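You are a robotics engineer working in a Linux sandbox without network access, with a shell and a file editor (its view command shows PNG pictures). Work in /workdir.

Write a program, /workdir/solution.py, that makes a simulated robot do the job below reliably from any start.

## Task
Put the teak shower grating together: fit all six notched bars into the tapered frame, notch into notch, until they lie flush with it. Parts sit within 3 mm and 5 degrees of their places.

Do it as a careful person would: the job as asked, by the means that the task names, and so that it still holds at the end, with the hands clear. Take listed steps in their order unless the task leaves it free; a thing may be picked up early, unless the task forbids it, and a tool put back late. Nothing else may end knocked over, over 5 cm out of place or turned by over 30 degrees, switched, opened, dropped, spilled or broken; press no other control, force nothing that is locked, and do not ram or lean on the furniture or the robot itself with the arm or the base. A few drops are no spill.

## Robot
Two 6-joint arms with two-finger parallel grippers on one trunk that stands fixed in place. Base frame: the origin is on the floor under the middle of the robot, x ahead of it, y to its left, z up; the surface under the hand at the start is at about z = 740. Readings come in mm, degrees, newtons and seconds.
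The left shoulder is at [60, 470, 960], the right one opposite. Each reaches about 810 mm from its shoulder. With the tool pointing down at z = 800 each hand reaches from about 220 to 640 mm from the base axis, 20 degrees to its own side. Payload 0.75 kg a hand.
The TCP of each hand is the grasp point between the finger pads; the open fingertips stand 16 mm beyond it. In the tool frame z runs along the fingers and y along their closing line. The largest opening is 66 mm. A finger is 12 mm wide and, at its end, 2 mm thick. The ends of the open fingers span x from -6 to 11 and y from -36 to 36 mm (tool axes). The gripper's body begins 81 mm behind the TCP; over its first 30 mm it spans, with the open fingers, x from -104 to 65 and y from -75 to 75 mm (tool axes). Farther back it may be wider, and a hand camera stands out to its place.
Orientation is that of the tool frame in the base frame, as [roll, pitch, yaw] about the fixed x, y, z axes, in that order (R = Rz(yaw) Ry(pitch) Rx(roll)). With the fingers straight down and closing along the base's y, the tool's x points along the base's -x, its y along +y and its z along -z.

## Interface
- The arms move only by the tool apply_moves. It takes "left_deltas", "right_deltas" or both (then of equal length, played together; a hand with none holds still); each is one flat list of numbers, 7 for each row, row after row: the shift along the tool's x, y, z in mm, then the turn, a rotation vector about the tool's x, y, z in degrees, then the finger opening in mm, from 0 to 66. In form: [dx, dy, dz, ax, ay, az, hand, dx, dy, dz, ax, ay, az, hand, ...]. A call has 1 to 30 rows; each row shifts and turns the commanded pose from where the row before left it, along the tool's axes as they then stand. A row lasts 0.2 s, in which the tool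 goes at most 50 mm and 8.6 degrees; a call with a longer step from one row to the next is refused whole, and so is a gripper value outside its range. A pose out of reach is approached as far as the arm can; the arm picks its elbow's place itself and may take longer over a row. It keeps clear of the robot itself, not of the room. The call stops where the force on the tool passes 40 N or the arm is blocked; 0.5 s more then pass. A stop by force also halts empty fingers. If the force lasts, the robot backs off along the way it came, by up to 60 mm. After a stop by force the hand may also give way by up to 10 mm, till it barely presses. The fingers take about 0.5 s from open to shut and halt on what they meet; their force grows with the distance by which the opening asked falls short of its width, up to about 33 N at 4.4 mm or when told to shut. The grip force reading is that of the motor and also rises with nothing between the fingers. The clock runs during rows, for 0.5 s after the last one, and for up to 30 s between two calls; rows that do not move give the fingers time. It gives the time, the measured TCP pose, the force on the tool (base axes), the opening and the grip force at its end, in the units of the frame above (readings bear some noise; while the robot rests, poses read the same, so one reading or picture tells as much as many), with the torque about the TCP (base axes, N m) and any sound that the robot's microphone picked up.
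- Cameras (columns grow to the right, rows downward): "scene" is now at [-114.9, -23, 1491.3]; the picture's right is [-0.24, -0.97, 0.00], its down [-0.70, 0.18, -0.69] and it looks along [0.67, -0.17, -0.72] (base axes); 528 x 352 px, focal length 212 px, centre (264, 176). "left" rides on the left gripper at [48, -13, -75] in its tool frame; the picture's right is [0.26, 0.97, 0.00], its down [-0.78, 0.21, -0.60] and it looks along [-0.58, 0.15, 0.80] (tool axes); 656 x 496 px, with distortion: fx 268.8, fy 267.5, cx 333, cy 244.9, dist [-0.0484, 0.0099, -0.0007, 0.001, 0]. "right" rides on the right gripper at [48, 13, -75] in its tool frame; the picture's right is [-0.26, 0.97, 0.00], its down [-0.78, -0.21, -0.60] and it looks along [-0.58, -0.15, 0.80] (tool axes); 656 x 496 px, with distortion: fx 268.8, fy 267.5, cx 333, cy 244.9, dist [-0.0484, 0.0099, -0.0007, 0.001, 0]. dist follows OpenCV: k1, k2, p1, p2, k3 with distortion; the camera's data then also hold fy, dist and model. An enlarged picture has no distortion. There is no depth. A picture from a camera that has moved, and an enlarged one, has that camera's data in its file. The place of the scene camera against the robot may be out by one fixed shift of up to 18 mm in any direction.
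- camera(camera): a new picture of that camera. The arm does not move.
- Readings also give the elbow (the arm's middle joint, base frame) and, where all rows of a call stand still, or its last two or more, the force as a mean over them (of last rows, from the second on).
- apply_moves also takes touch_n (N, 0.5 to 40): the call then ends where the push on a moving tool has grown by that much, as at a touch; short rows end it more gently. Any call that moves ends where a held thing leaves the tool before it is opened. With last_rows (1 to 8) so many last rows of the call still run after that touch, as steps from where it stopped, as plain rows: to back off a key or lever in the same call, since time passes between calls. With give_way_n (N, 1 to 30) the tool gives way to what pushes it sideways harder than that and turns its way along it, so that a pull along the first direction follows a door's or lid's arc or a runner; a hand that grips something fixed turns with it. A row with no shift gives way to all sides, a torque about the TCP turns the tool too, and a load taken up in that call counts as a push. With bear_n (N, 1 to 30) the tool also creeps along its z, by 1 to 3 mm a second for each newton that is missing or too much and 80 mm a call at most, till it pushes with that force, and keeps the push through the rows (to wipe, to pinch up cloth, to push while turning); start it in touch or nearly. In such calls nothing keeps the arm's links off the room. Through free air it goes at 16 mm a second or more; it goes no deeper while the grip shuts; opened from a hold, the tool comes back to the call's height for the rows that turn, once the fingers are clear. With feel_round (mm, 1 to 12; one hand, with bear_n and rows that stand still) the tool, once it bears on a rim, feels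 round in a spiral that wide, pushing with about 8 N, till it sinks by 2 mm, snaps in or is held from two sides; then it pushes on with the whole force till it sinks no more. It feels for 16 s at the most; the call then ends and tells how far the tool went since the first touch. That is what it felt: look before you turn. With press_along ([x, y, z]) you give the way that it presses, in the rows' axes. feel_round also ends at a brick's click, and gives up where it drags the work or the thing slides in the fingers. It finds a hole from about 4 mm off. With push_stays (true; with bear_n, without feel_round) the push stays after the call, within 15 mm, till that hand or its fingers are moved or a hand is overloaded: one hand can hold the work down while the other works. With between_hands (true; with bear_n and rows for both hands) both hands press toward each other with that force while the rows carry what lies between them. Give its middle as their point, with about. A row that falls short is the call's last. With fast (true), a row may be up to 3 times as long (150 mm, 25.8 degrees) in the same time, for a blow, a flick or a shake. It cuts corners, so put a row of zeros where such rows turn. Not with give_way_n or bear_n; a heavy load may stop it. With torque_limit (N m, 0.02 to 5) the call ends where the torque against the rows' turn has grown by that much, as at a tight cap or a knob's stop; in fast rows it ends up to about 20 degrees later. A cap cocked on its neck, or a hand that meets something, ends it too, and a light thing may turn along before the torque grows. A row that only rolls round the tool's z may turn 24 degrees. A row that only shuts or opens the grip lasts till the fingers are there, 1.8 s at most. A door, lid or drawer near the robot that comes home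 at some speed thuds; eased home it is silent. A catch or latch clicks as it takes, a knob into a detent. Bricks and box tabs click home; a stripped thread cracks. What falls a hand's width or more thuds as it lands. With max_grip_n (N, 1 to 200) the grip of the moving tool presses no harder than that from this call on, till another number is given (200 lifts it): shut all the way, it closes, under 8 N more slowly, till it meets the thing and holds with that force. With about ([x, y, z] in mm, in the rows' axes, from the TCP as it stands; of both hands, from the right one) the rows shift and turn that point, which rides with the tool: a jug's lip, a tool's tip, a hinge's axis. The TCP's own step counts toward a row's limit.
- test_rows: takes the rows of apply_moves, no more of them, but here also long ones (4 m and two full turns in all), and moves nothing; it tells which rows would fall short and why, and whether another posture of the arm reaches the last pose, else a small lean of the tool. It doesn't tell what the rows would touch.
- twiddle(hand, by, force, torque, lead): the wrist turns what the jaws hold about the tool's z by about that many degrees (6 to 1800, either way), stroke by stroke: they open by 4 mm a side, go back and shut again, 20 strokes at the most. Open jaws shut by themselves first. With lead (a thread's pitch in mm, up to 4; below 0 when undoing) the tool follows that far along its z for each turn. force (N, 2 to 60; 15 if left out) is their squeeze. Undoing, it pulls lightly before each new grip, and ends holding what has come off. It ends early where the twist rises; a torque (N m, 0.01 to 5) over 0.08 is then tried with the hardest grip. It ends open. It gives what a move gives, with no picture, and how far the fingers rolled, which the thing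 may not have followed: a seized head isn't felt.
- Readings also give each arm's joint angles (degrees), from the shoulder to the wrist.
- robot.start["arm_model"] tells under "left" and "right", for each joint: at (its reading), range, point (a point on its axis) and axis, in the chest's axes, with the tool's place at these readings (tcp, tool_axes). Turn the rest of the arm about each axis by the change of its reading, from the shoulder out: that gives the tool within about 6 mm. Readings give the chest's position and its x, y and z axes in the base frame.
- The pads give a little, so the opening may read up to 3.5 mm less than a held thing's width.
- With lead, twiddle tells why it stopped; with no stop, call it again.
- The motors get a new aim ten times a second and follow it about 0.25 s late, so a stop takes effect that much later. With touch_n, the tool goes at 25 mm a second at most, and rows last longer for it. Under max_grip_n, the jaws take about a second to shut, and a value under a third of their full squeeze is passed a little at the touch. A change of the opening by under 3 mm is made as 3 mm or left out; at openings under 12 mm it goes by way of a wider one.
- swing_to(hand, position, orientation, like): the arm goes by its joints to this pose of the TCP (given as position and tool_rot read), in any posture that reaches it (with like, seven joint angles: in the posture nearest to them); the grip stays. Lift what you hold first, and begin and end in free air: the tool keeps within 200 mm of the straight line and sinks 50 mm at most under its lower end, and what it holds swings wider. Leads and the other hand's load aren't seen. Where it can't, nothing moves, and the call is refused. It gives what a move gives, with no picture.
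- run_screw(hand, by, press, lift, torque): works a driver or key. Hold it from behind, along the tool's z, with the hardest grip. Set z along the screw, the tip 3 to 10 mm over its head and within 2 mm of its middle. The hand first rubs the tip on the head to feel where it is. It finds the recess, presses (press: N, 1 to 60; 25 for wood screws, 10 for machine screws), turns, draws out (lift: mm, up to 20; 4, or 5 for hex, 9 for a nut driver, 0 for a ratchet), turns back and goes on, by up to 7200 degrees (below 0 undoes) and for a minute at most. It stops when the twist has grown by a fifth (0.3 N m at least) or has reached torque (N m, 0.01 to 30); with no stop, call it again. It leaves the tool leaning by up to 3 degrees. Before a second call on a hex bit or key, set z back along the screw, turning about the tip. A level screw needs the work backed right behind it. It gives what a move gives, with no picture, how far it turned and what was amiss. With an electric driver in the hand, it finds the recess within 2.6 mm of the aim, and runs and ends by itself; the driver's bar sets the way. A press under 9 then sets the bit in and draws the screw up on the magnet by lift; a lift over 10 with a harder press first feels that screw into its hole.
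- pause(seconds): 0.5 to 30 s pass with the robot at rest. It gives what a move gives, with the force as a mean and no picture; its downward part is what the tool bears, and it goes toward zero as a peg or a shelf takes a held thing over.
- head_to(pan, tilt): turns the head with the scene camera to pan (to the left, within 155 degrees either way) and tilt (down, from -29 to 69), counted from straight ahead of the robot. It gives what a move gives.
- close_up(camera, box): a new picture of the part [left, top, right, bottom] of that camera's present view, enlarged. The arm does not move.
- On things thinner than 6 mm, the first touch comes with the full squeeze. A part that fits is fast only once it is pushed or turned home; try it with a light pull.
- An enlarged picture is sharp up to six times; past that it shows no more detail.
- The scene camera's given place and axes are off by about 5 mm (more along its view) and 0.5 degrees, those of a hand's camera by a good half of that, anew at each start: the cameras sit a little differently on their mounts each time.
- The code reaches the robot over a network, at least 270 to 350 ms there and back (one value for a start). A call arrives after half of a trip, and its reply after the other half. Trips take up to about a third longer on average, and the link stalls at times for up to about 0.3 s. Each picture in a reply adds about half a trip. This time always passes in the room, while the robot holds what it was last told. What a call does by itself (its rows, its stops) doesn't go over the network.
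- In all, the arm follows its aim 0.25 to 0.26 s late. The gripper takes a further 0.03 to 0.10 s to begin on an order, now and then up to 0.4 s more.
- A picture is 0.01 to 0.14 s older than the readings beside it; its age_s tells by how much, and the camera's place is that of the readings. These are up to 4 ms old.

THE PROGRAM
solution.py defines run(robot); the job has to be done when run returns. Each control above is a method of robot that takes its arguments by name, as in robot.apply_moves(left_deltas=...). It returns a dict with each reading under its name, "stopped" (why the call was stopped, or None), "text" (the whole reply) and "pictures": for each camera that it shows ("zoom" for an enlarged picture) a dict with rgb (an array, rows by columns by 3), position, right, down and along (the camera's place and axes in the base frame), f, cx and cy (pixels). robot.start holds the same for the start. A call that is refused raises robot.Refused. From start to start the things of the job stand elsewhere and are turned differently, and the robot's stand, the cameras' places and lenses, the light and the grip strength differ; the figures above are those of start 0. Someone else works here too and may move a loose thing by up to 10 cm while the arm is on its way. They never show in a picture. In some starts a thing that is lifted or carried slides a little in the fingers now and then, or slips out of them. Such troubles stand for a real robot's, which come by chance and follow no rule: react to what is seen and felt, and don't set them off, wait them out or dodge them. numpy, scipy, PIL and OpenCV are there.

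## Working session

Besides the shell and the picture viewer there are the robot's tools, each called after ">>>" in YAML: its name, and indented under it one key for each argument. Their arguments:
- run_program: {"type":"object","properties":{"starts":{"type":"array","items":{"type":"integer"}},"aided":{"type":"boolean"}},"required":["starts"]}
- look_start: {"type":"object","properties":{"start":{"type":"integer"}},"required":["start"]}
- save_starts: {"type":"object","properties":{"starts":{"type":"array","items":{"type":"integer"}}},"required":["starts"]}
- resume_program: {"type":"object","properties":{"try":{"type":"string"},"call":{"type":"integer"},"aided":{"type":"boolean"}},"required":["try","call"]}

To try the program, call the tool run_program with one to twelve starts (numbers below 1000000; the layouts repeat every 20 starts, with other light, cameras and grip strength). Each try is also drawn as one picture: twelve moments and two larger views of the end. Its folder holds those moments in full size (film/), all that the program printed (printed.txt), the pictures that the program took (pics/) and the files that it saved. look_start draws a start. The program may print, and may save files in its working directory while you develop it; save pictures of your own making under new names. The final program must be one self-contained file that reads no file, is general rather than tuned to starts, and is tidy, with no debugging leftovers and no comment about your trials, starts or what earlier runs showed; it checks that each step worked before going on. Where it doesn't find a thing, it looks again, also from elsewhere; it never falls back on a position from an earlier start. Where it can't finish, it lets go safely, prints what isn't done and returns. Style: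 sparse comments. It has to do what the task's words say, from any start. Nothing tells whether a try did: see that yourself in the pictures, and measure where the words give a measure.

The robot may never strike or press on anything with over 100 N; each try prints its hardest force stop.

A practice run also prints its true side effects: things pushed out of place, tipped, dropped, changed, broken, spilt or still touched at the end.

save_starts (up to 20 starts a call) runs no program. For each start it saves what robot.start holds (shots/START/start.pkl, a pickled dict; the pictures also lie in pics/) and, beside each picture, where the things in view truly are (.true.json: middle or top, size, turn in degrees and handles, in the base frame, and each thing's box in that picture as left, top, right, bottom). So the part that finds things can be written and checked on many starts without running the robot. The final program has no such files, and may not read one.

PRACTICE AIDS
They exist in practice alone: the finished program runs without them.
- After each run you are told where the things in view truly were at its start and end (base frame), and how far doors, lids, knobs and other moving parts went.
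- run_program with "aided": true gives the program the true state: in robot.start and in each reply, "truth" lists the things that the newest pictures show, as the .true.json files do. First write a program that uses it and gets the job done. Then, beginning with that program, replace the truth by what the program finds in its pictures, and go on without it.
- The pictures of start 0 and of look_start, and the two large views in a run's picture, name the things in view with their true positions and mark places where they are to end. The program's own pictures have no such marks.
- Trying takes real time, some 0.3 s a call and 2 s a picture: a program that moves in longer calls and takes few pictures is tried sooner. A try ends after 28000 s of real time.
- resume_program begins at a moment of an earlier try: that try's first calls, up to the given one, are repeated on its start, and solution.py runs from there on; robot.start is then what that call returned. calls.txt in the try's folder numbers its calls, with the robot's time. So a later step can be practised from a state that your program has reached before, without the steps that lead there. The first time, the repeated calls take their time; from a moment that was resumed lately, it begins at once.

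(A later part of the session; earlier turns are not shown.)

```bash
cd /workdir && cat src/e_job.py src/dev.py; cat tmp/build.py tmp/lib.py tmp/replay.py
```

```text
GRIP_DEPTH = 13.5
CARRY = 44.0
IN_HAND = np.array([1.5, 0.7, 1.5, 0.7, 1.0, 0.7])


def grips(places, leans):
    """Tool poses in a bar's axes, with the place along the bar and a cost for each."""
    options = list(itertools.product(places, (0, 180), leans))
    pad = DOWN @ shifted(-3.5, 0, GRIP_DEPTH / 2 - 14.4)
    poses = [shifted(s, 0, -GRIP_DEPTH / 2) @ turned(pitch=lean, yaw=yaw) @ pad for s, yaw, lean in options]
    along, _, lean = np.array(options, float).T
    return np.array(poses), along, (lean / 11) ** 2 + 2 * (abs(along) > PITCH)


FITTING_GRIPS = grips((25, -25), (0, -7, 7, -14, 14))
MOVING_GRIPS = grips((25, -25, 72, -72), (0, -10, 10, -20, 20, -32))


class Job(Eyes):
    def park(self, arm):
        goal = self.base.world() @ shifted(300, np.sign(arm.pivots[0, 1]) * 620, 960) @ DOWN
        if arm.miss(goal) > 60:
            arm.move(self.above(arm.world(), 60), goal, pace=45)

    def above(self, T, height):
        return shifted(z=max(0, height - T[2, 3])) @ T

    def obstacles(self, bar):
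        return np.concatenate([apply(thing.world(), thing.shape.points) for thing in self.things() if thing is not bar])

    def room(self, bar, along):
        """The free width beside a bar where the fingers come down."""
        u, v, w = apply(inv(bar.world()), self.obstacles(bar)).T
        return np.array([abs(v[(abs(u - s) < 12) & (w > -GRIP_DEPTH)]).min(initial=60) for s in along]) - SIDE / 2

    def pick_costs(self, arm, bar, options):
        poses, along, cost = options
        return cost + arm.strain(bar.world() @ poses) + (np.maximum(22 - self.room(bar, along), 0) / 6) ** 2

    def free_slots(self, bar):
        taken = [other for other in self.bars if other is not bar and other.kind == bar.kind and other.found]
        return [slot for slot in bar.slots() if all(norm(other.world()[:3, 3] - slot[:3, 3]) > 15 for other in taken)]

    def fitting_costs(self, bar, poses):
        """For each grip, the cost of the best slot; a slat of unknown direction may have to be turned."""
        cost = np.min([self.right.strain(slot @ poses) for slot in self.free_slots(bar)], axis=0)
        if bar.kind != 'bearer' and bar.mitre < 4:
            cost = (cost + np.minimum(self.right.strain(bar.slots()[0] @ turned(yaw=180) @ poses), 8)) / 2
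        return cost

    def direct_plan(self, bar):
        poses, along, _ = FITTING_GRIPS
        cost = self.pick_costs(self.right, bar, FITTING_GRIPS) + self.fitting_costs(bar, poses)
        return cost.min(), cost.argmin()

    def spots(self, bar):
        """Free places on the felt, each with its cost for tightness and for the grip that follows."""
        x, y, yaw = np.mgrid[-150:151:6, -372:373:12, 0:360:15].reshape(3, -1)
        tall, low = cKDTree(self.obstacles(bar)[:, :2]), cKDTree(self.board.shape.points[:, :2])
        ahead = np.c_[np.cos(yaw * RAD), np.sin(yaw * RAD)]
        line = np.c_[x, y][:, None] + np.linspace(-1, 1, 17)[:, None] * (bar.length / 2 - 7) * ahead[:, None]
        keep = np.flatnonzero((abs(line) < BOARD - 16).all((1, 2)) & ((abs(x) > 120) | (abs(y) > 140)))
        to_tall, to_low = (tree.query(line[keep], distance_upper_bound=40)[0] - SIDE / 2 for tree in (tall, low))
        free = np.minimum(to_tall, to_low).min(1) > 5
        tight = sum((np.maximum(want - gaps.min(1), 0) / unit) ** 2
                    for gaps, want, unit in ((to_tall, 12, 4), (to_tall[:, 4:13], 24, 6), (to_low, 10, 4)))
        places = np.array([shifted(x[i], y[i]) @ turned(yaw=yaw[i]) @ LYING for i in keep[free]]).reshape(-1, 4, 4)
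        poses, _, cost = FITTING_GRIPS
        onward = cost + self.fitting_costs(bar, poses) + self.right.strain(places[:, None] @ poses)
        return places, tight[free] + onward.min(1)

    def relay_plan(self, bar):
        """The arm and the grip that best bring a bar to where the right hand can take it for fitting."""
        places, cost = self.spots(bar)
        places, cost = places[np.isfinite(cost)], cost[np.isfinite(cost)]
        best = np.inf, None, None
        for arm in (self.left, self.right):
            total = cost[:, None] + arm.strain(places[:, None] @ MOVING_GRIPS[0])
            total = total.min(0, initial=np.inf) + self.pick_costs(arm, bar, MOVING_GRIPS)
            if total.min() < best[0]:
                best = total.min(), arm, total.argmin()
        return best

    def look_at(self, arm, bar):
        """Finds the hand against the bar that it is about to take."""
        for other in self.bars:
            other.loosen(RESTING * (0.1 if other.seated() else 1))
        if not self.fit([self.hand_view(arm)], [self.things(), [bar]], 0.62, tries=4):
            raise Trouble('the %s is not where it was seen' % bar.kind)
        for sight in self.seen[1:]:
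            if len(sight.keep) > 80 and agreement([sight]) < 0.45:
                raise Trouble('the %s has been moved' % sight.body.kind)

    def pick(self, arm, bar, options, choice):
        grip, along = options[0][choice], options[1][choice]
        self.park(self.left if arm is self.right else self.right)
        arm.opening = float(np.clip(SIDE + 2 * (self.room(bar, [along])[0] - 9), 31, 42))
        before = bar.world()

        def goal(height):
            flipped = bar.world()[:3, 0] @ before[:3, 0] < 0
            return shifted(z=height) @ bar.world() @ turned(yaw=180 * flipped) @ grip

        arm.move(self.above(arm.world(), 60), goal(90 if arm.finger_fits == 0 else 65), pace=45)
        self.look_at(arm, bar)
        arm.move(goal(24), pace=20)
        self.look_at(arm, bar)
        arm.settle(goal(20), 4.5)
        arm.move(goal(0), pace=8)
        arm.settle(goal(0), 1.8, 2)
        before = bar.world()
        arm.set_opening(0, 5)
        if not SIDE - 5 < arm.gap < SIDE + 2:
            raise Trouble('the %s was not gripped' % bar.kind)
        self.take_up(arm, bar)

    def take_up(self, arm, bar):
        """The fingers centre the bar between them and square it up."""
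        T = inv(arm.world()) @ bar.world()
        side = np.array([0, np.sign(T[1, 1]), 0])
        ahead = T[:3, 0] * [1, 0, 1]
        T = from_axes([ahead, side, np.cross(ahead, side)], T[:3, 3] * [1, 0, 1])
        bar.local, bar.parent, arm.held = T, arm, bar
        bar.forget(IN_HAND)

    def tool_for(self, arm, T):
        return T @ inv(arm.held.local)

    def check_hold(self, arm):
        if arm.gap < SIDE - 6:
            raise Trouble('the %s slipped out of the hand' % arm.held.kind)

    def carry(self, arm, place, height=CARRY):
        bar = arm.held
        start = self.tool_for(arm, self.above(bar.world(), CARRY))
        arm.move(start, self.tool_for(arm, self.above(place, height)), pace=28)
        self.check_hold(arm)

    def look_in_hand(self, arm):
        bar = arm.held
        views = [self.hand_view(arm), self.scene_view(apply(bar.world(), CUBE * [150, 60, 20]))]
        for other in self.bars:
            other.loosen(RESTING * (0.1 if other.seated() else 0.5))
        others = [thing for thing in self.things() if thing is not bar]
        for looseness in (0.7, 4):
            bar.loosen(IN_HAND * looseness)
            if self.fit(views, [others, [bar]], 0.68, tries=3):
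                return
        raise Trouble('the %s is not in the hand as it should be' % bar.kind)

    def let_go(self, arm):
        bar, arm.held = arm.held, None
        if bar is not None:
            bar.attach(None, RESTING + [0.5, 0.5, 0.5, 0.5, 0.3, 0])
        arm.set_opening(max(31, arm.gap), 4)
        arm.move(shifted(z=25) @ arm.world(), pace=10)

    def put_down(self, arm):
        bar = arm.held
        places, cost = self.spots(bar)
        cost = cost + arm.strain(self.tool_for(arm, places))
        if not np.isfinite(cost.min(initial=np.inf)):
            raise Trouble('there is no place for the %s' % bar.kind)
        place = places[cost.argmin()]
        self.carry(arm, place)
        before = bar.local
        self.look_in_hand(arm)
        place = place @ turned(yaw=180 * (before[0, 0] * bar.local[0, 0] < 0))
        arm.move(self.tool_for(arm, shifted(z=30) @ place), pace=10)
        arm.settle(self.tool_for(arm, shifted(z=28) @ place), 3)
        arm.move(self.tool_for(arm, shifted(z=4) @ place), pace=8)
        arm.press([self.tool_for(arm, place)], np.array([0, 0, -3.0]))
        self.let_go(arm)
        bar.local = shifted(*bar.local[:2, 3]) @ turned(yaw=bearing(bar.local[:3, 0])) @ LYING
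        bar.forget(RESTING * [2, 2, 1, 1, 1, 2])

    def best_slot(self, bar):
        slots = self.free_slots(bar)
        here = self.right.world()
        cost = [self.right.strain(T) + (1 - T[:3, 0] @ here[:3, 0]) / 4
                for T in (self.tool_for(self.right, slot) for slot in slots)]
        return slots[np.argmin(cost)] if np.isfinite(min(cost)) else None

    def fit_bar(self, bar):
        arm = self.right
        for _ in range(3):
            slot = self.best_slot(bar)
            if slot is None:
                break
            self.carry(arm, slot, 38)
            self.look_in_hand(arm)
            fingers = apply(inv(bar.local), [3.5, 0, 14.4 - GRIP_DEPTH / 2])
            if abs(abs(fingers[0]) - 25) > 5:
                break
            if bar.world()[:3, 0] @ slot[:3, 0] > 0:
                return self.insert(bar, slot)
        self.put_down(arm)

    def insert(self, bar, slot):
        """Feels the bar into its slot: tilted so that an edge dips in, it slides along x, then along y."""
        arm, bearer = self.right, bar.kind == 'bearer'

        def at(x, y, z, roll=0.0, pitch=0.0):
            lean = shifted(*slot[:2, 3], -SIDE / 2) @ shifted(x, y, z) @ turned(roll, pitch) @ shifted(z=SIDE / 2)
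            return self.tool_for(arm, lean @ pose(slot[:3, :3]))

        def report(name):
            T = bar.world()
            print('  ', name, T[:3, 3] - slot[:3, 3], rotation_vector(T[:3, :3] @ slot[:3, :3].T), arm.force)
            if DEBUG:
                try:
                    self.look_in_hand(arm)
                except Trouble as t:
                    print(t)
                T = bar.world()
                print('       seen', T[:3, 3] - slot[:3, 3], rotation_vector(T[:3, :3] @ slot[:3, :3].T), round(self.agreement(bar), 2), arm.errors)

        roll, pitch = (-3, 2) if bearer else (0, 3)
        top = 19 if bearer else 22.3
        arm.move(at(-4.5, -4.5, 31, roll, pitch), pace=8)
        arm.settle(at(-4.5, -4.5, 30, roll, pitch), 2)
        report('hover')
        arm.press([at(-4.5, -4.5, top, roll, pitch)], np.array([0, 0, -4.0]), 3)
        report('touch')
        arm.press([at(1.5, -4.5, top, roll, pitch)], np.array([4, 0, -5.0]), 1.2)
        report('sweep x')
        arm.press([at(1, -4.5, 11, roll, 0)], np.array([2, 0, -5.0]), 2.5)
        report('half')
        arm.press([at(0, 2.5, 11, roll, 0)], np.array([0, 4, -5.0]), 1.0)
        report('sweep y')
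        arm.press([at(0, 1, 0)], np.array([0, 1, -6.0]), 2.5)
        report('down')
        arm.press([at(0, 0, 0)], np.array([0, 0, -12.0]), 2.5)
        report('home')
        arm.press([at(0, 0, 0)], np.array([0, 0, -2.0]), 2.5)
        self.base.loosen([0.7, 0.7, 0, 0, 0, 0.05])
        self.let_go(arm)

    def step(self):
        """Moves one bar on: the bearers go in before any slat."""
        left = [bar for bar in self.bars if not bar.seated()]
        left = [bar for bar in left if bar.kind == 'bearer'] or left
        if not any(bar.found for bar in left):
            raise Trouble('the %s was not found' % left[0].kind)
        left = [bar for bar in left if bar.found]
        (cost, choice), bar = min(((self.direct_plan(bar), bar) for bar in left), key=lambda entry: entry[0])
        if cost < 12:
            print('direct', bar.kind, bar.world()[:3, 3], round(cost, 1), choice, self.robot.n)
            self.pick(self.right, bar, FITTING_GRIPS, choice)
            return self.fit_bar(bar)
        (cost, arm, choice), bar = min(((self.relay_plan(bar), bar) for bar in left), key=lambda entry: entry[0][0])
        if arm is None:
            raise Trouble('the %s is out of reach' % bar.kind)
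        print('relay', arm.name, bar.kind, bar.world()[:3, 3], round(cost, 1), choice, self.robot.n)
        self.pick(arm, bar, MOVING_GRIPS, choice)
        self.put_down(arm)

    def clear(self):
        for arm in (self.left, self.right):
            if arm.held is not None or arm.opening == 0:
                self.let_go(arm)
            self.park(arm)

    def work(self):
        self.clear()
        self.find_frame()
        for _ in range(ROUNDS):
            try:
                self.clear()
                self.survey()
                print('survey', [(b.kind[:3], b.found and b.world()[:3, 3].round(1).tolist(), round(float(b.mitre))) for b in self.bars])
                if all(bar.seated() for bar in self.bars):
                    return True
                self.step()
            except Trouble as trouble:
                print('Again:', trouble, self.robot.n)
        self.clear()
        return False


DEBUG = False
ROUNDS = 14


def run(robot):
    print(Job(robot).work())
import pickle as _pickle, time as _time, traceback as _tb
np.set_printoptions(suppress=True, linewidth=200, precision=2)


class Logged:
    def __init__(self, robot):
        self._r, self.start, self.Refused, self.log = robot, robot.start, robot.Refused, []
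        self.n = 0

    def __getattr__(self, name):
        def call(**kw):
            self.n += 1
            r = getattr(self._r, name)(**kw)
            self.log.append((name, kw, r))
            if r.get('stopped'):
                print('   STOP', self.n, r['stopped'])
            return r
        return call


_run = run


def run(robot):
    lr = Logged(robot)
    t0 = _time.process_time()
    try:
        (experiment if 'experiment' in globals() else _run)(lr)
    except Exception:
        print(_tb.format_exc())
    finally:
        print('calls', lr.n, 'cpu', round(_time.process_time() - t0))
        import zlib
        open('log.pkz', 'wb').write(zlib.compress(_pickle.dumps((lr.start, lr.log)), 1))
import sys,glob
src=''.join(open(f).read() for f in sorted(glob.glob('/workdir/src/[a-e]_*.py')))
if len(sys.argv)>1:
    for f in sys.argv[1:]: src+='\n\n'+open('/workdir/src/'+f+'.py').read()
open('/workdir/solution.py','w').write(src)
import glob,sys,pickle,json,time
sys.path.insert(0,'/workdir/tmp')
for _f in sorted(glob.glob('/workdir/src/[a-e]_*.py')): exec(compile(open(_f).read(),_f,'exec'))
from util import load
from mont import mont
np.set_printoptions(suppress=True,linewidth=200,precision=2)
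def draw(view,sights,s=1.5):
    im=cv2.resize(view.rgb[:,:,::-1].astype(np.uint8),None,fx=s,fy=s,interpolation=cv2.INTER_CUBIC)
    h=cv2.resize(view.hidden,im.shape[1::-1],interpolation=cv2.INTER_NEAREST).astype(np.uint8)
    cv2.drawContours(im,cv2.findContours(h,cv2.RETR_LIST,cv2.CHAIN_APPROX_NONE)[0],-1,(255,128,0),1)
    for t in sights:
        if t.view is not view or not len(t.keep): continue
        for u,m,f in zip(t.uv,t.matches(),t.on_felt):
            cv2.circle(im,tuple(np.round(((u+.5)*s-.5)*8).astype(int)),8,((255,255,0) if f else (0,255,0)) if m>.5 else (255,0,255),-1,cv2.LINE_AA,3)
    return im
from lib import *
import zlib
def getlog(d): return pickle.loads(zlib.decompress(open(d+'/log.pkz','rb').read()))
class Refused(Exception): pass
class Done(BaseException): pass
class Replay:
    Refused=Refused
    def __init__(s,d,stop=None):
        s.start,s.log=getlog(d); s.n=0; s.stop=stop
    def __getattr__(s,name):
        def call(**kw):
            if s.n>=len(s.log) or s.n==s.stop: raise Done()
            n,k,r=s.log[s.n]; s.n+=1
            if n!=name: print('MISMATCH',s.n,n,name); raise Done()
            return r
        return call
```

```bash
cd /workdir && ls runs; ls runs/009* ; cat runs/009_start0/printed.txt; cat runs/009_start8/printed.txt
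```

```text
002_start1
003_start0
004_start0
005_start0
006_start0
007_start0
007_start4
007_start8
008_start0
008_start4
008_start8
009_start0
009_start4
009_start8
runs/009_start0:
calls.txt
film
film.png
log.pkz
pics
printed.txt
solution.py

runs/009_start4:
calls.txt
film
film.png
log.pkz
pics
printed.txt
solution.py

runs/009_start8:
calls.txt
film
film.png
log.pkz
pics
printed.txt
solution.py
survey [('bea', [10.0, 214.4, -4.0], 0), ('bea', [0.3, -279.6, -4.0], 0), ('bea', [-10.0, 334.2, -4.0], 0), ('lon', [0.4, -339.2, -4.0], 2), ('med', [0.2, 274.2, -4.0], 0), ('sho', [0.3, -219.7, -4.0], 0)]
direct bearer [   0.26 -279.64   -3.98] 0.0 0 5
Again: the bearer is not where it was seen 9
survey [('bea', [10.1, 214.3, -4.0], 0), ('bea', [-75.6, -288.7, -4.0], 0), ('bea', [-9.9, 334.3, -4.0], 0), ('lon', [0.4, -339.4, -4.1], 5), ('med', [0.2, 274.3, -4.1], 0), ('sho', [0.4, -219.9, -4.1], 0)]
direct bearer [ -75.55 -288.67   -3.97] 0.0 0 11
   hover [-3.43 -3.78 31.13] [-3.22  1.92 -0.26] [-0.1  0.8 -0.5]
   touch [-5.94 -2.58 16.07] [-2.6   2.41 -0.03] [1.  1.  2.4]
   sweep x [ 1.09 -2.24 16.18] [-2.59  2.32 -0.04] [-6.  -0.9  1.5]
   half [ 1.11 -6.38 10.65] [-3.56 -0.19  0.1 ] [5.2 2.1 0.5]
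   sweep y [0.18 0.72 7.59] [-3.57  0.2   0.31] [-2.9 -2.9  1.2]
   down [-1.17  1.31 -0.68] [-0.2   0.29 -0.1 ] [-1.2 -1.8 13.8]
   home [-1.31  1.1  -0.68] [ 0.31 -0.01  0.02] [5.3 1.9 9.9]
survey [('bea', [10.3, 213.6, -4.1], 0), ('bea', [-0.3, -49.7, -0.2], 0), ('bea', [-9.7, 333.6, -4.1], 0), ('lon', [0.6, -340.3, -4.2], 11), ('med', [0.5, 273.6, -4.1], 0), ('sho', [0.3, -220.5, -4.0], 10)]
direct bearer [ 10.32 213.62  -4.05] 3.3 13 35
   hover [-5.43 -3.34 28.12] [-3.1   2.23  0.33] [-0.1  0.4 -0.8]
   touch [-5.53 -6.48 16.6 ] [-3.79  2.    0.95] [-3.2 -1.3  7.9]
   sweep x [ 1.18 -3.54 15.69] [-2.7   2.34 -0.47] [-2.6 -1.3  0.6]
   half [ 0.8  -4.38  9.16] [-3.53 -0.15  0.66] [-5.1 -1.4 16.8]
   sweep y [-0.42  0.96  6.77] [-3.75  0.24  0.42] [-0.8 -3.9  0.5]
   down [-0.47 -0.33 -1.62] [ 0.07  0.2  -0.33] [-3.5 -4.2 19. ]
   home [-1.02 -0.72 -1.09] [ 0.46  0.3  -0.43] [ 9.5  4.  -1.5]
survey [('bea', [0.1, -0.5, -0.7], 0), ('bea', [-0.4, -49.7, 0.0], 0), ('bea', [-9.4, 333.3, -4.0], 0), ('lon', [1.3, -340.5, -4.2], 12), ('med', [0.8, 273.4, -4.3], 0), ('sho', [1.0, -220.7, -4.1], 10)]
relay left bearer [ -9.38 333.3   -3.98] 1.3 12 61
survey [('bea', [-0.1, -0.4, -0.4], 0), ('bea', [-0.4, -49.8, 0.0], 0), ('bea', [-144.9, 252.4, -4.0], 0), ('lon', [2.0, -340.9, -4.6], 15), ('med', [1.2, 273.4, -4.6], 5), ('sho', [1.4, -220.9, -4.1], 10)]
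direct bearer [-144.85  252.41   -4.03] 0.0 5 79
   hover [-3.87 -3.6  30.36] [-2.91  1.87  0.17] [-1.  -0.7 -1.1]
   touch [-6.12 -5.51 16.76] [-3.3   2.17  0.28] [-1.1 -0.2 11. ]
   sweep x [ 0.91 -5.41 15.75] [-3.7   1.87  0.47] [-6.  -1.9  1.4]
   half [ 0.64 -4.97 10.58] [-3.45 -0.15  0.32] [2.3 1.9 1.8]
   sweep y [-0.31  0.99  6.64] [-3.56  0.44  0.34] [-2.1 -7.5  0.5]
   down [-0.43 -0.08 -0.54] [ 0.31  0.16 -0.08] [3.1 0.4 8.8]
   home [-0.55 -0.15 -0.32] [ 0.72 -0.04 -0.07] [7.5 2.3 5.5]
survey [('bea', [-0.2, -0.4, -0.3], 0), ('bea', [-0.3, -49.8, -0.0], 0), ('bea', [-1.1, 50.2, 1.0], 0), ('lon', [2.2, -340.9, -4.7], 16), ('med', [1.1, 273.3, -4.5], 10), ('sho', [1.5, -220.9, -4.2], 10)]
direct short slat [   1.54 -220.87   -4.22] 0.1 5 101
   hover [-4.67 -4.04 30.85] [ 0.08  3.22 -0.02] [-2.  -1.6 -0.8]
   touch [-3.96 -9.41 20.51] [-1.34  2.72  0.45] [-0.5 -0.3  8.7]
   sweep x [ 1.07 -9.78 16.35] [-1.64  2.92  0.15] [-8.7 -1.2  2.5]
   half [ 1.9  -8.68 10.18] [-1.69 -0.2  -0.05] [-1.9 -0.3  5.7]
   sweep y [0.27 0.1  8.01] [-1.71  0.09  0.25] [-2.4 -2.1  3. ]
   down [ 0.6  -0.99 -1.11] [-1.29 -0.51  0.54] [-3.4  0.3  9.7]
   home [ 0.69 -1.17 -0.76] [-1.08 -0.6   0.54] [6.4 4.  8.2]
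survey [('bea', [-0.2, -0.3, -0.2], 0), ('bea', [-0.2, -49.9, -0.0], 0), ('bea', [-0.7, 50.0, 0.4], 0), ('lon', [1.1, -340.6, -5.0], 19), ('med', [0.1, 273.8, -4.3], 18), ('sho', False, 15)]
direct long slat [   1.08 -340.64   -5.04] 0.5 0 125
   hover [-3.61 -4.55 31.09] [ 0.01  2.98 -0.03] [ 0.3  0.7 -1.2]
   touch [-5.98 -1.95 19.37] [ 0.54  3.57 -0.3 ] [ 0.2 -0.2  3. ]
   sweep x [ 2.86 -5.39 20.43] [-0.07  3.1   0.17] [-7.9 -0.7  3.3]
   half [ 2.04 -5.23 19.54] [-0.82 -0.93  0.38] [-8.2 -1.   9.3]
   sweep y [ 0.11 -0.33  7.7 ] [-1.22 -0.23  0.8 ] [-2.6 -1.6  1.3]
   down [-0.17 -1.43 -1.26] [-0.48  0.18  0.8 ] [-2.8 -1.5 12.2]
   home [-0.29 -1.53 -0.9 ] [-0.28 -0.13  0.79] [4.6 2.1 5.3]
survey [('bea', [-0.1, -0.3, -0.2], 0), ('bea', [-0.1, -50.1, -0.0], 0), ('bea', [-0.7, 49.8, 0.3], 0), ('lon', [-49.6, -1.1, -0.5], 30), ('med', [1.0, 274.0, -4.3], 18), ('sho', False, 15)]
relay left medium slat [  1.02 273.97  -4.31] 4.4 31 151
survey [('bea', [-0.1, -0.3, -0.2], 0), ('bea', [0.0, -50.2, 0.0], 0), ('bea', [-0.6, 49.8, 0.3], 0), ('lon', [-49.7, -1.1, -0.4], 33), ('med', [-145.0, 238.1, -4.0], 34), ('sho', False, 15)]
direct medium slat [-144.98  238.07   -4.03] 0.5 10 169
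   hover [-1.9  -4.22 31.4 ] [-0.04  2.73 -0.04] [-0.2  0.9 -0.2]
   touch [-10.19  -1.04  14.71] [ 0.72  4.32 -0.27] [0.2 0.2 0. ]
   sweep x [ 2.71 -4.01 18.27] [-0.21  3.34  0.07] [-2.9 -0.4  1. ]
   half [ 1.6  -8.34 11.54] [-1.03 -0.17  0.2 ] [0.6 0.8 1.7]
   sweep y [0.69 0.3  6.83] [-1.26 -0.28  0.59] [-2.8 -3.4  1.1]
   down [ 0.63 -0.94 -0.64] [-0.83 -0.28  0.89] [ 0.4  0.4 15.9]
   home [ 0.32 -1.14 -0.26] [-0.63 -0.58  0.89] [ 7.8  6.6 -0.3]
survey [('bea', [2.9, -1.6, -4.0], 0), ('bea', False, 0), ('bea', False, 0), ('lon', [-49.8, -0.9, -0.1], 34), ('med', [-0.1, -0.9, -0.1], 45), ('sho', False, 15)]
direct bearer [ 2.88 -1.63 -4.  ] 0.0 0 196
Again: the bearer is not where it was seen 198
survey [('bea', False, 0), ('bea', False, 0), ('bea', False, 0), ('lon', False, 34), ('med', False, 45), ('sho', False, 15)]
Again: the bearer was not found 200
survey [('bea', False, 0), ('bea', False, 0), ('bea', False, 0), ('lon', False, 34), ('med', False, 45), ('sho', False, 15)]
Again: the bearer was not found 201
survey [('bea', False, 0), ('bea', False, 0), ('bea', False, 0), ('lon', False, 34), ('med', False, 45), ('sho', False, 15)]
Again: the bearer was not found 202
survey [('bea', False, 0), ('bea', False, 0), ('bea', False, 0), ('lon', False, 34), ('med', False, 45), ('sho', False, 15)]
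Again: the bearer was not found 203
False
calls 203 cpu 23
survey [('bea', [-13.9, 217.5, -4.0], 0), ('bea', [0.1, -279.3, -4.0], 0), ('bea', [65.2, 345.0, -4.0], 0), ('lon', [37.2, -377.7, -4.0], 2), ('med', [0.1, 274.0, -4.0], 0), ('sho', [0.3, -219.5, -4.0], 2)]
direct bearer [   0.14 -279.3    -3.99] 0.0 0 5
   hover [-3.73 -2.57 31.25] [-2.84  2.1  -0.15] [ 0.9  0.8 -0.4]
   touch [-5.81 -7.42 15.51] [-3.81  2.23  0.52] [ 0.6 -0.1  8.9]
   sweep x [ 2.22 -5.11 15.92] [-3.77  1.94  0.55] [-6.5 -2.   1.9]
   half [ 1.72 -4.94 10.41] [-3.36 -0.2   0.14] [3.5 2.2 1.3]
   sweep y [1.09 0.95 7.98] [-3.47  0.    0.55] [-1.  -4.9  3.3]
   down [ 0.11  0.03 -0.87] [-0.11  0.06  0.46] [ 2.1 -0.1 16.9]
   home [-0.31 -0.39 -0.58] [ 0.49 -0.16  0.36] [7.9 4.  5.5]
survey [('bea', [-13.6, 217.5, -4.0], 0), ('bea', [-0.4, -50.4, -0.2], 0), ('bea', [65.4, 345.1, -4.0], 0), ('lon', [37.7, -378.0, -4.0], 8), ('med', [0.4, 274.1, -4.0], 2), ('sho', [0.6, -219.6, -4.0], 2)]
direct bearer [-13.59 217.48  -4.02] 1.2 11 30
   hover [-3.76 -3.75 29.98] [-3.04  1.97 -0.18] [ 1.4  1.6 -1. ]
   touch [-6.06 -7.   16.94] [-3.6   2.17  0.35] [ 0.8  1.  10.4]
   sweep x [ 1.36 -3.2  16.97] [-2.85  2.21 -0.01] [-5.3 -2.9  1.6]
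   half [ 0.52 -5.08 10.2 ] [-3.41 -0.16  0.78] [-0.3 -0.2 16.5]
   sweep y [-0.35  1.83  7.45] [-3.16  0.4  -0.03] [-3.7 -6.5  0.8]
   down [-0.41  0.82 -0.61] [-0.1   0.08  0.11] [ 1.   0.4 18.4]
   home [-0.68  0.64 -0.26] [ 0.59 -0.14  0.19] [8.3 7.3 0.9]
survey [('bea', [-0.6, -0.4, 0.1], 0), ('bea', [-0.5, -50.2, -0.1], 0), ('bea', [65.6, 344.5, -4.1], 0), ('lon', [38.4, -378.7, -4.1], 10), ('med', [0.5, 273.4, -4.1], 4), ('sho', [1.2, -220.4, -4.1], 2)]
relay left bearer [ 65.61 344.52  -4.07] 0.1 12 55
   STOP 63 stopped in row 11 (left hand): the held thing left the tool; the commanded pose is now the measured one
Again: the left arm was stopped 63
survey [('bea', [-0.5, -0.4, 0.0], 0), ('bea', [-0.5, -50.2, -0.1], 0), ('bea', [-52.5, 215.4, -4.0], 0), ('lon', [38.7, -378.8, -4.1], 14), ('med', [0.5, 273.4, -4.3], 10), ('sho', [1.5, -220.5, -4.1], 1)]
direct bearer [-52.5  215.39  -4.01] 0.2 10 67
   hover [-4.95 -3.78 29.79] [-2.87  2.18  0.05] [-0.1 -0.1 -0.2]
   touch [-5.81 -5.5  16.88] [-3.31  2.43  0.17] [ 0.4  0.9 12.3]
   sweep x [ 1.4  -5.41 15.28] [-3.37  1.91  0.55] [-6.3 -3.6  1.8]
   half [ 0.86 -5.05 10.2 ] [-3.31  0.15  0.37] [-1.7 -0.6 17.6]
   sweep y [0.23 0.73 6.68] [-3.34  0.59 -0.09] [-3.  -8.6  1.6]
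   down [-0.09  0.06 -0.18] [ 0.28  0.16 -0.14] [4.6 2.  0.9]
   home [-0.23 -0.12 -0.27] [ 0.68  0.15 -0.14] [9.1 7.6 2.1]
survey [('bea', [-0.4, -0.4, -0.0], 0), ('bea', [-0.3, -50.2, -0.1], 0), ('bea', [-0.2, 49.4, -0.1], 0), ('lon', [38.9, -378.9, -4.2], 19), ('med', [0.4, 273.3, -4.2], 3), ('sho', [1.7, -220.8, -4.4], 2)]
direct short slat [   1.75 -220.77   -4.4 ] 0.3 0 89
   hover [-4.84 -3.77 30.38] [0.22 3.1  0.04] [-2.6 -1.5 -0.6]
   touch [-3.59 -7.34 21.06] [-0.67  2.5  -0.3 ] [ 0.2  0.5 11.2]
   sweep x [ 2.3  -8.13 17.83] [-0.98  3.09  0.11] [-8.3 -3.2  2.3]
   half [ 1.34 -6.83 10.38] [-0.77 -0.37  0.03] [2.3 2.5 2.2]
   sweep y [0.21 0.08 8.27] [-0.37  0.15 -0.19] [-3.7 -9.7  4.9]
   down [ 0.34 -0.99 -0.82] [-0.41 -0.09 -0.16] [-0.1  1.   9. ]
   home [ 0.32 -1.19 -0.74] [-0.32 -0.41  0.14] [4.6 5.9 4. ]
survey [('bea', [-0.4, -0.4, -0.0], 0), ('bea', [-0.3, -50.2, -0.1], 0), ('bea', [-0.4, 49.5, 0.1], 0), ('lon', [39.0, -379.0, -4.4], 23), ('med', [0.1, 273.4, -4.1], 2), ('sho', [50.4, -1.2, -0.6], 16)]
direct long slat [  38.98 -379.     -4.35] 0.8 0 116
   hover [-3.83 -4.35 31.57] [0.21 3.13 0.07] [ 0.1 -0.6 -1. ]
   touch [-5.03 -7.86 21.25] [-0.78  2.98  0.38] [ 0.7 -0.5 11.7]
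   sweep x [ 2.59 -6.36 19.16] [-0.61  3.18  0.41] [-8.2 -3.   4.6]
   half [ 1.87 -6.13  9.89] [-0.64  0.07  0.24] [-1.5 -2.  18.5]
   sweep y [0.58 0.69 8.48] [-0.61 -0.23  0.32] [-3.4 -5.2  1. ]
   down [ 0.73  0.38 -0.3 ] [0.21 0.32 0.16] [ 2.2 -0.3 13.3]
   home [ 0.36 -0.97  0.42] [0.59 0.   0.02] [ 9.   6.5 -3.3]
survey [('bea', [-0.1, -0.3, -0.1], 0), ('bea', [-0.2, -50.2, -0.1], 0), ('bea', [-0.2, 49.6, 0.0], 0), ('lon', [-52.4, -1.0, 3.0], 29), ('med', [0.4, 273.4, -4.2], 0), ('sho', [50.2, -1.0, -0.4], 24)]
direct long slat [-52.38  -0.96   2.97] 0.0 15 141
   STOP 149 stopped in row 5 (right hand): the held thing left the tool; the commanded pose is now the measured one
Again: the right arm was stopped 149
survey [('bea', [0.0, -0.3, -0.1], 0), ('bea', [-0.0, -50.3, -0.1], 0), ('bea', [-0.2, 49.5, 0.0], 0), ('lon', False, 29), ('med', [0.8, 273.4, -4.3], 9), ('sho', [50.4, -1.0, -0.4], 33)]
relay left medium slat [  0.83 273.39  -4.33] 0.2 6 153
survey [('bea', [-0.0, -0.4, -0.1], 0), ('bea', [-0.1, -50.3, -0.1], 0), ('bea', [-0.1, 49.5, 0.0], 0), ('lon', False, 29), ('med', [-41.5, 190.3, -4.0], 11), ('sho', [50.5, -0.9, -0.5], 45)]
direct medium slat [-41.49 190.31  -4.02] 0.1 5 171
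   hover [-4.41 -4.19 30.93] [-0.08  2.91  0.16] [ 0.6  0.  -1.3]
   touch [-8.08 -4.17 21.39] [0.21 3.77 0.05] [-0.9 -0.6 16.1]
   sweep x [ 2.29 -4.63 20.17] [-0.16  2.86  0.61] [-8.6 -2.7  2.9]
   half [ 1.19 -9.4   9.69] [-1.27  0.21 -0.1 ] [-3.1 -3.3 19.1]
   sweep y [ 0.42 -0.23  8.24] [-0.81 -0.08  0.07] [-4.8 -5.2  0.1]
   down [ 0.19 -0.15 -0.68] [0.09 0.17 0.08] [ 3.4  0.  16.8]
   home [-0.02 -1.09 -0.1 ] [0.61 0.05 0.05] [10.5  5.8  0.8]
survey [('bea', [-0.0, -0.3, -0.1], 0), ('bea', [-0.0, -50.3, -0.2], 0), ('bea', False, 0), ('lon', False, 29), ('med', False, 20), ('sho', [50.4, -0.8, -0.3], 56)]
Again: the bearer was not found 197
survey [('bea', False, 0), ('bea', False, 0), ('bea', False, 0), ('lon', False, 29), ('med', False, 20), ('sho', False, 56)]
Again: the bearer was not found 198
survey [('bea', False, 0), ('bea', False, 0), ('bea', False, 0), ('lon', False, 29), ('med', False, 20), ('sho', False, 56)]
Again: the bearer was not found 199
survey [('bea', False, 0), ('bea', False, 0), ('bea', False, 0), ('lon', False, 29), ('med', False, 20), ('sho', False, 56)]
Again: the bearer was not found 200
survey [('bea', False, 0), ('bea', False, 0), ('bea', False, 0), ('lon', False, 29), ('med', False, 20), ('sho', False, 56)]
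Again: the bearer was not found 201
False
calls 201 cpu 24
```

View /workdir/runs/009_start0/film.png

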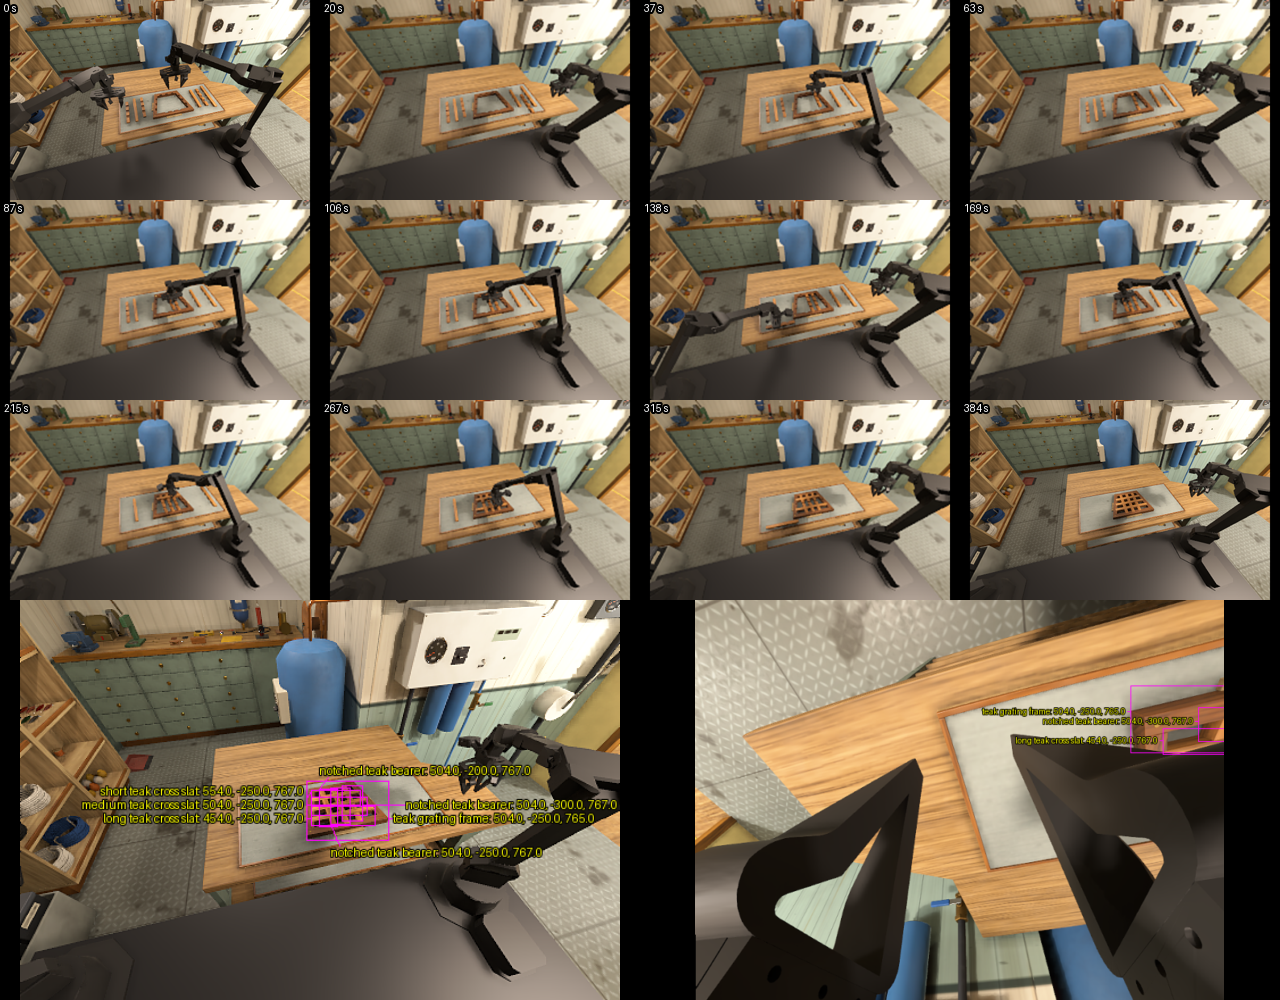

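```bash
cd /workdir && ls runs/009_start0/pics | tr '\n' ' '; sed -n 1,40p runs/009_start0/calls.txt | cut -c1-200; sed -n 60,66p runs/009_start8/calls.txt | cut -c1-300
```

```text
000_left.json 000_left.png 000_right.json 000_right.png 000_scene.json 000_scene.png 004_scene.json 004_scene.png 005_zoom.json 005_zoom.png 006_zoom.json 006_zoom.png 009_zoom.json 009_zoom.png 011_zoom.json 011_zoom.png 014_zoom.json 014_zoom.png 016_zoom.json 016_zoom.png 019_zoom.json 019_zoom.png 027_zoom.json 027_zoom.png 028_zoom.json 028_zoom.png 045_zoom.json 045_zoom.png 048_zoom.json 048_zoom.png 050_zoom.json 050_zoom.png 058_zoom.json 058_zoom.png 059_zoom.json 059_zoom.png 078_zoom.json 078_zoom.png 081_zoom.json 081_zoom.png 083_zoom.json 083_zoom.png 091_zoom.json 091_zoom.png 092_zoom.json 092_zoom.png 100_zoom.json 100_zoom.png 103_zoom.json 103_zoom.png 105_zoom.json 105_zoom.png 110_zoom.json 110_zoom.png 111_zoom.json 111_zoom.png 126_zoom.json 126_zoom.png 129_zoom.json 129_zoom.png 131_zoom.json 131_zoom.png 138_zoom.json 138_zoom.png 139_zoom.json 139_zoom.png 154_zoom.json 154_zoom.png 156_zoom.json 156_zoom.png 158_zoom.json 158_zoom.png 165_zoom.json 165_zoom.png 166_zoom.json 166_zoom.png 183_zoom.json 183_zoom.png 186_zoom.json 186_zoom.png 188_zoom.json 188_zoom.png 194_zoom.json 194_zoom.png 196_zoom.json 196_zoom.png 204_zoom.json 204_zoom.png 206_zoom.json 206_zoom.png 208_zoom.json 208_zoom.png 216_zoom.json 216_zoom.png 217_zoom.json 217_zoom.png 233_zoom.json 233_zoom.png 235_zoom.json 235_zoom.png 238_zoom.json 238_zoom.png 239_zoom.json 239_zoom.png 240_zoom.json 240_zoom.png 241_zoom.json 241_zoom.png 1 3.8 s apply_moves
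2 7.2 s apply_moves
3 7.5 s camera
4 8.3 s close_up
5 8.9 s close_up
6 13.5 s apply_moves
7 13.8 s close_up
8 16.2 s apply_moves
9 16.6 s close_up
10 20.1 s apply_moves
11 20.5 s close_up
12 23.9 s apply_moves
13 24.2 s close_up
14 26.4 s apply_moves
15 26.7 s close_up
16 28.4 s apply_moves
17 30.2 s apply_moves
18 31.6 s apply_moves
19 33.6 s apply_moves
20 37.2 s apply_moves
21 37.5 s close_up
22 38.0 s close_up
23 40.0 s apply_moves
24 41.5 s apply_moves
25 43.8 s apply_moves
26 46.2 s apply_moves
27 48.0 s apply_moves
28 50.9 s apply_moves
29 53.1 s apply_moves
30 54.5 s apply_moves
31 56.0 s apply_moves
32 57.8 s apply_moves
33 59.7 s apply_moves
34 63.2 s apply_moves
35 63.5 s close_up
36 68.3 s apply_moves
37 68.7 s close_up
38 70.8 s apply_moves
39 71.1 s close_up
40 73.2 s apply_moves
60 116.2 s apply_moves
61 118.2 s apply_moves
62 120.3 s apply_moves
63 123.7 s apply_moves
64 125.6 s apply_moves
65 127.6 s apply_moves
66 131.9 s apply_moves
```

```bash
cd /workdir && python3 - <<'E'
import cv2,numpy as np
a=[cv2.imread('runs/009_start0/pics/%s_zoom.png'%n) for n in ('233','217','216','235')]
a=[cv2.resize(x,(792,528 if x.shape[1]==528 else 606),interpolation=cv2.INTER_CUBIC)[:606] for x in a]
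a=[np.pad(x,((0,606-x.shape[0]),(0,0),(0,0))) for x in a]
cv2.imwrite('tmp/m.png',np.vstack([np.hstack(a[:2]),np.hstack(a[2:])]))
E
```

```text
(no output)
```

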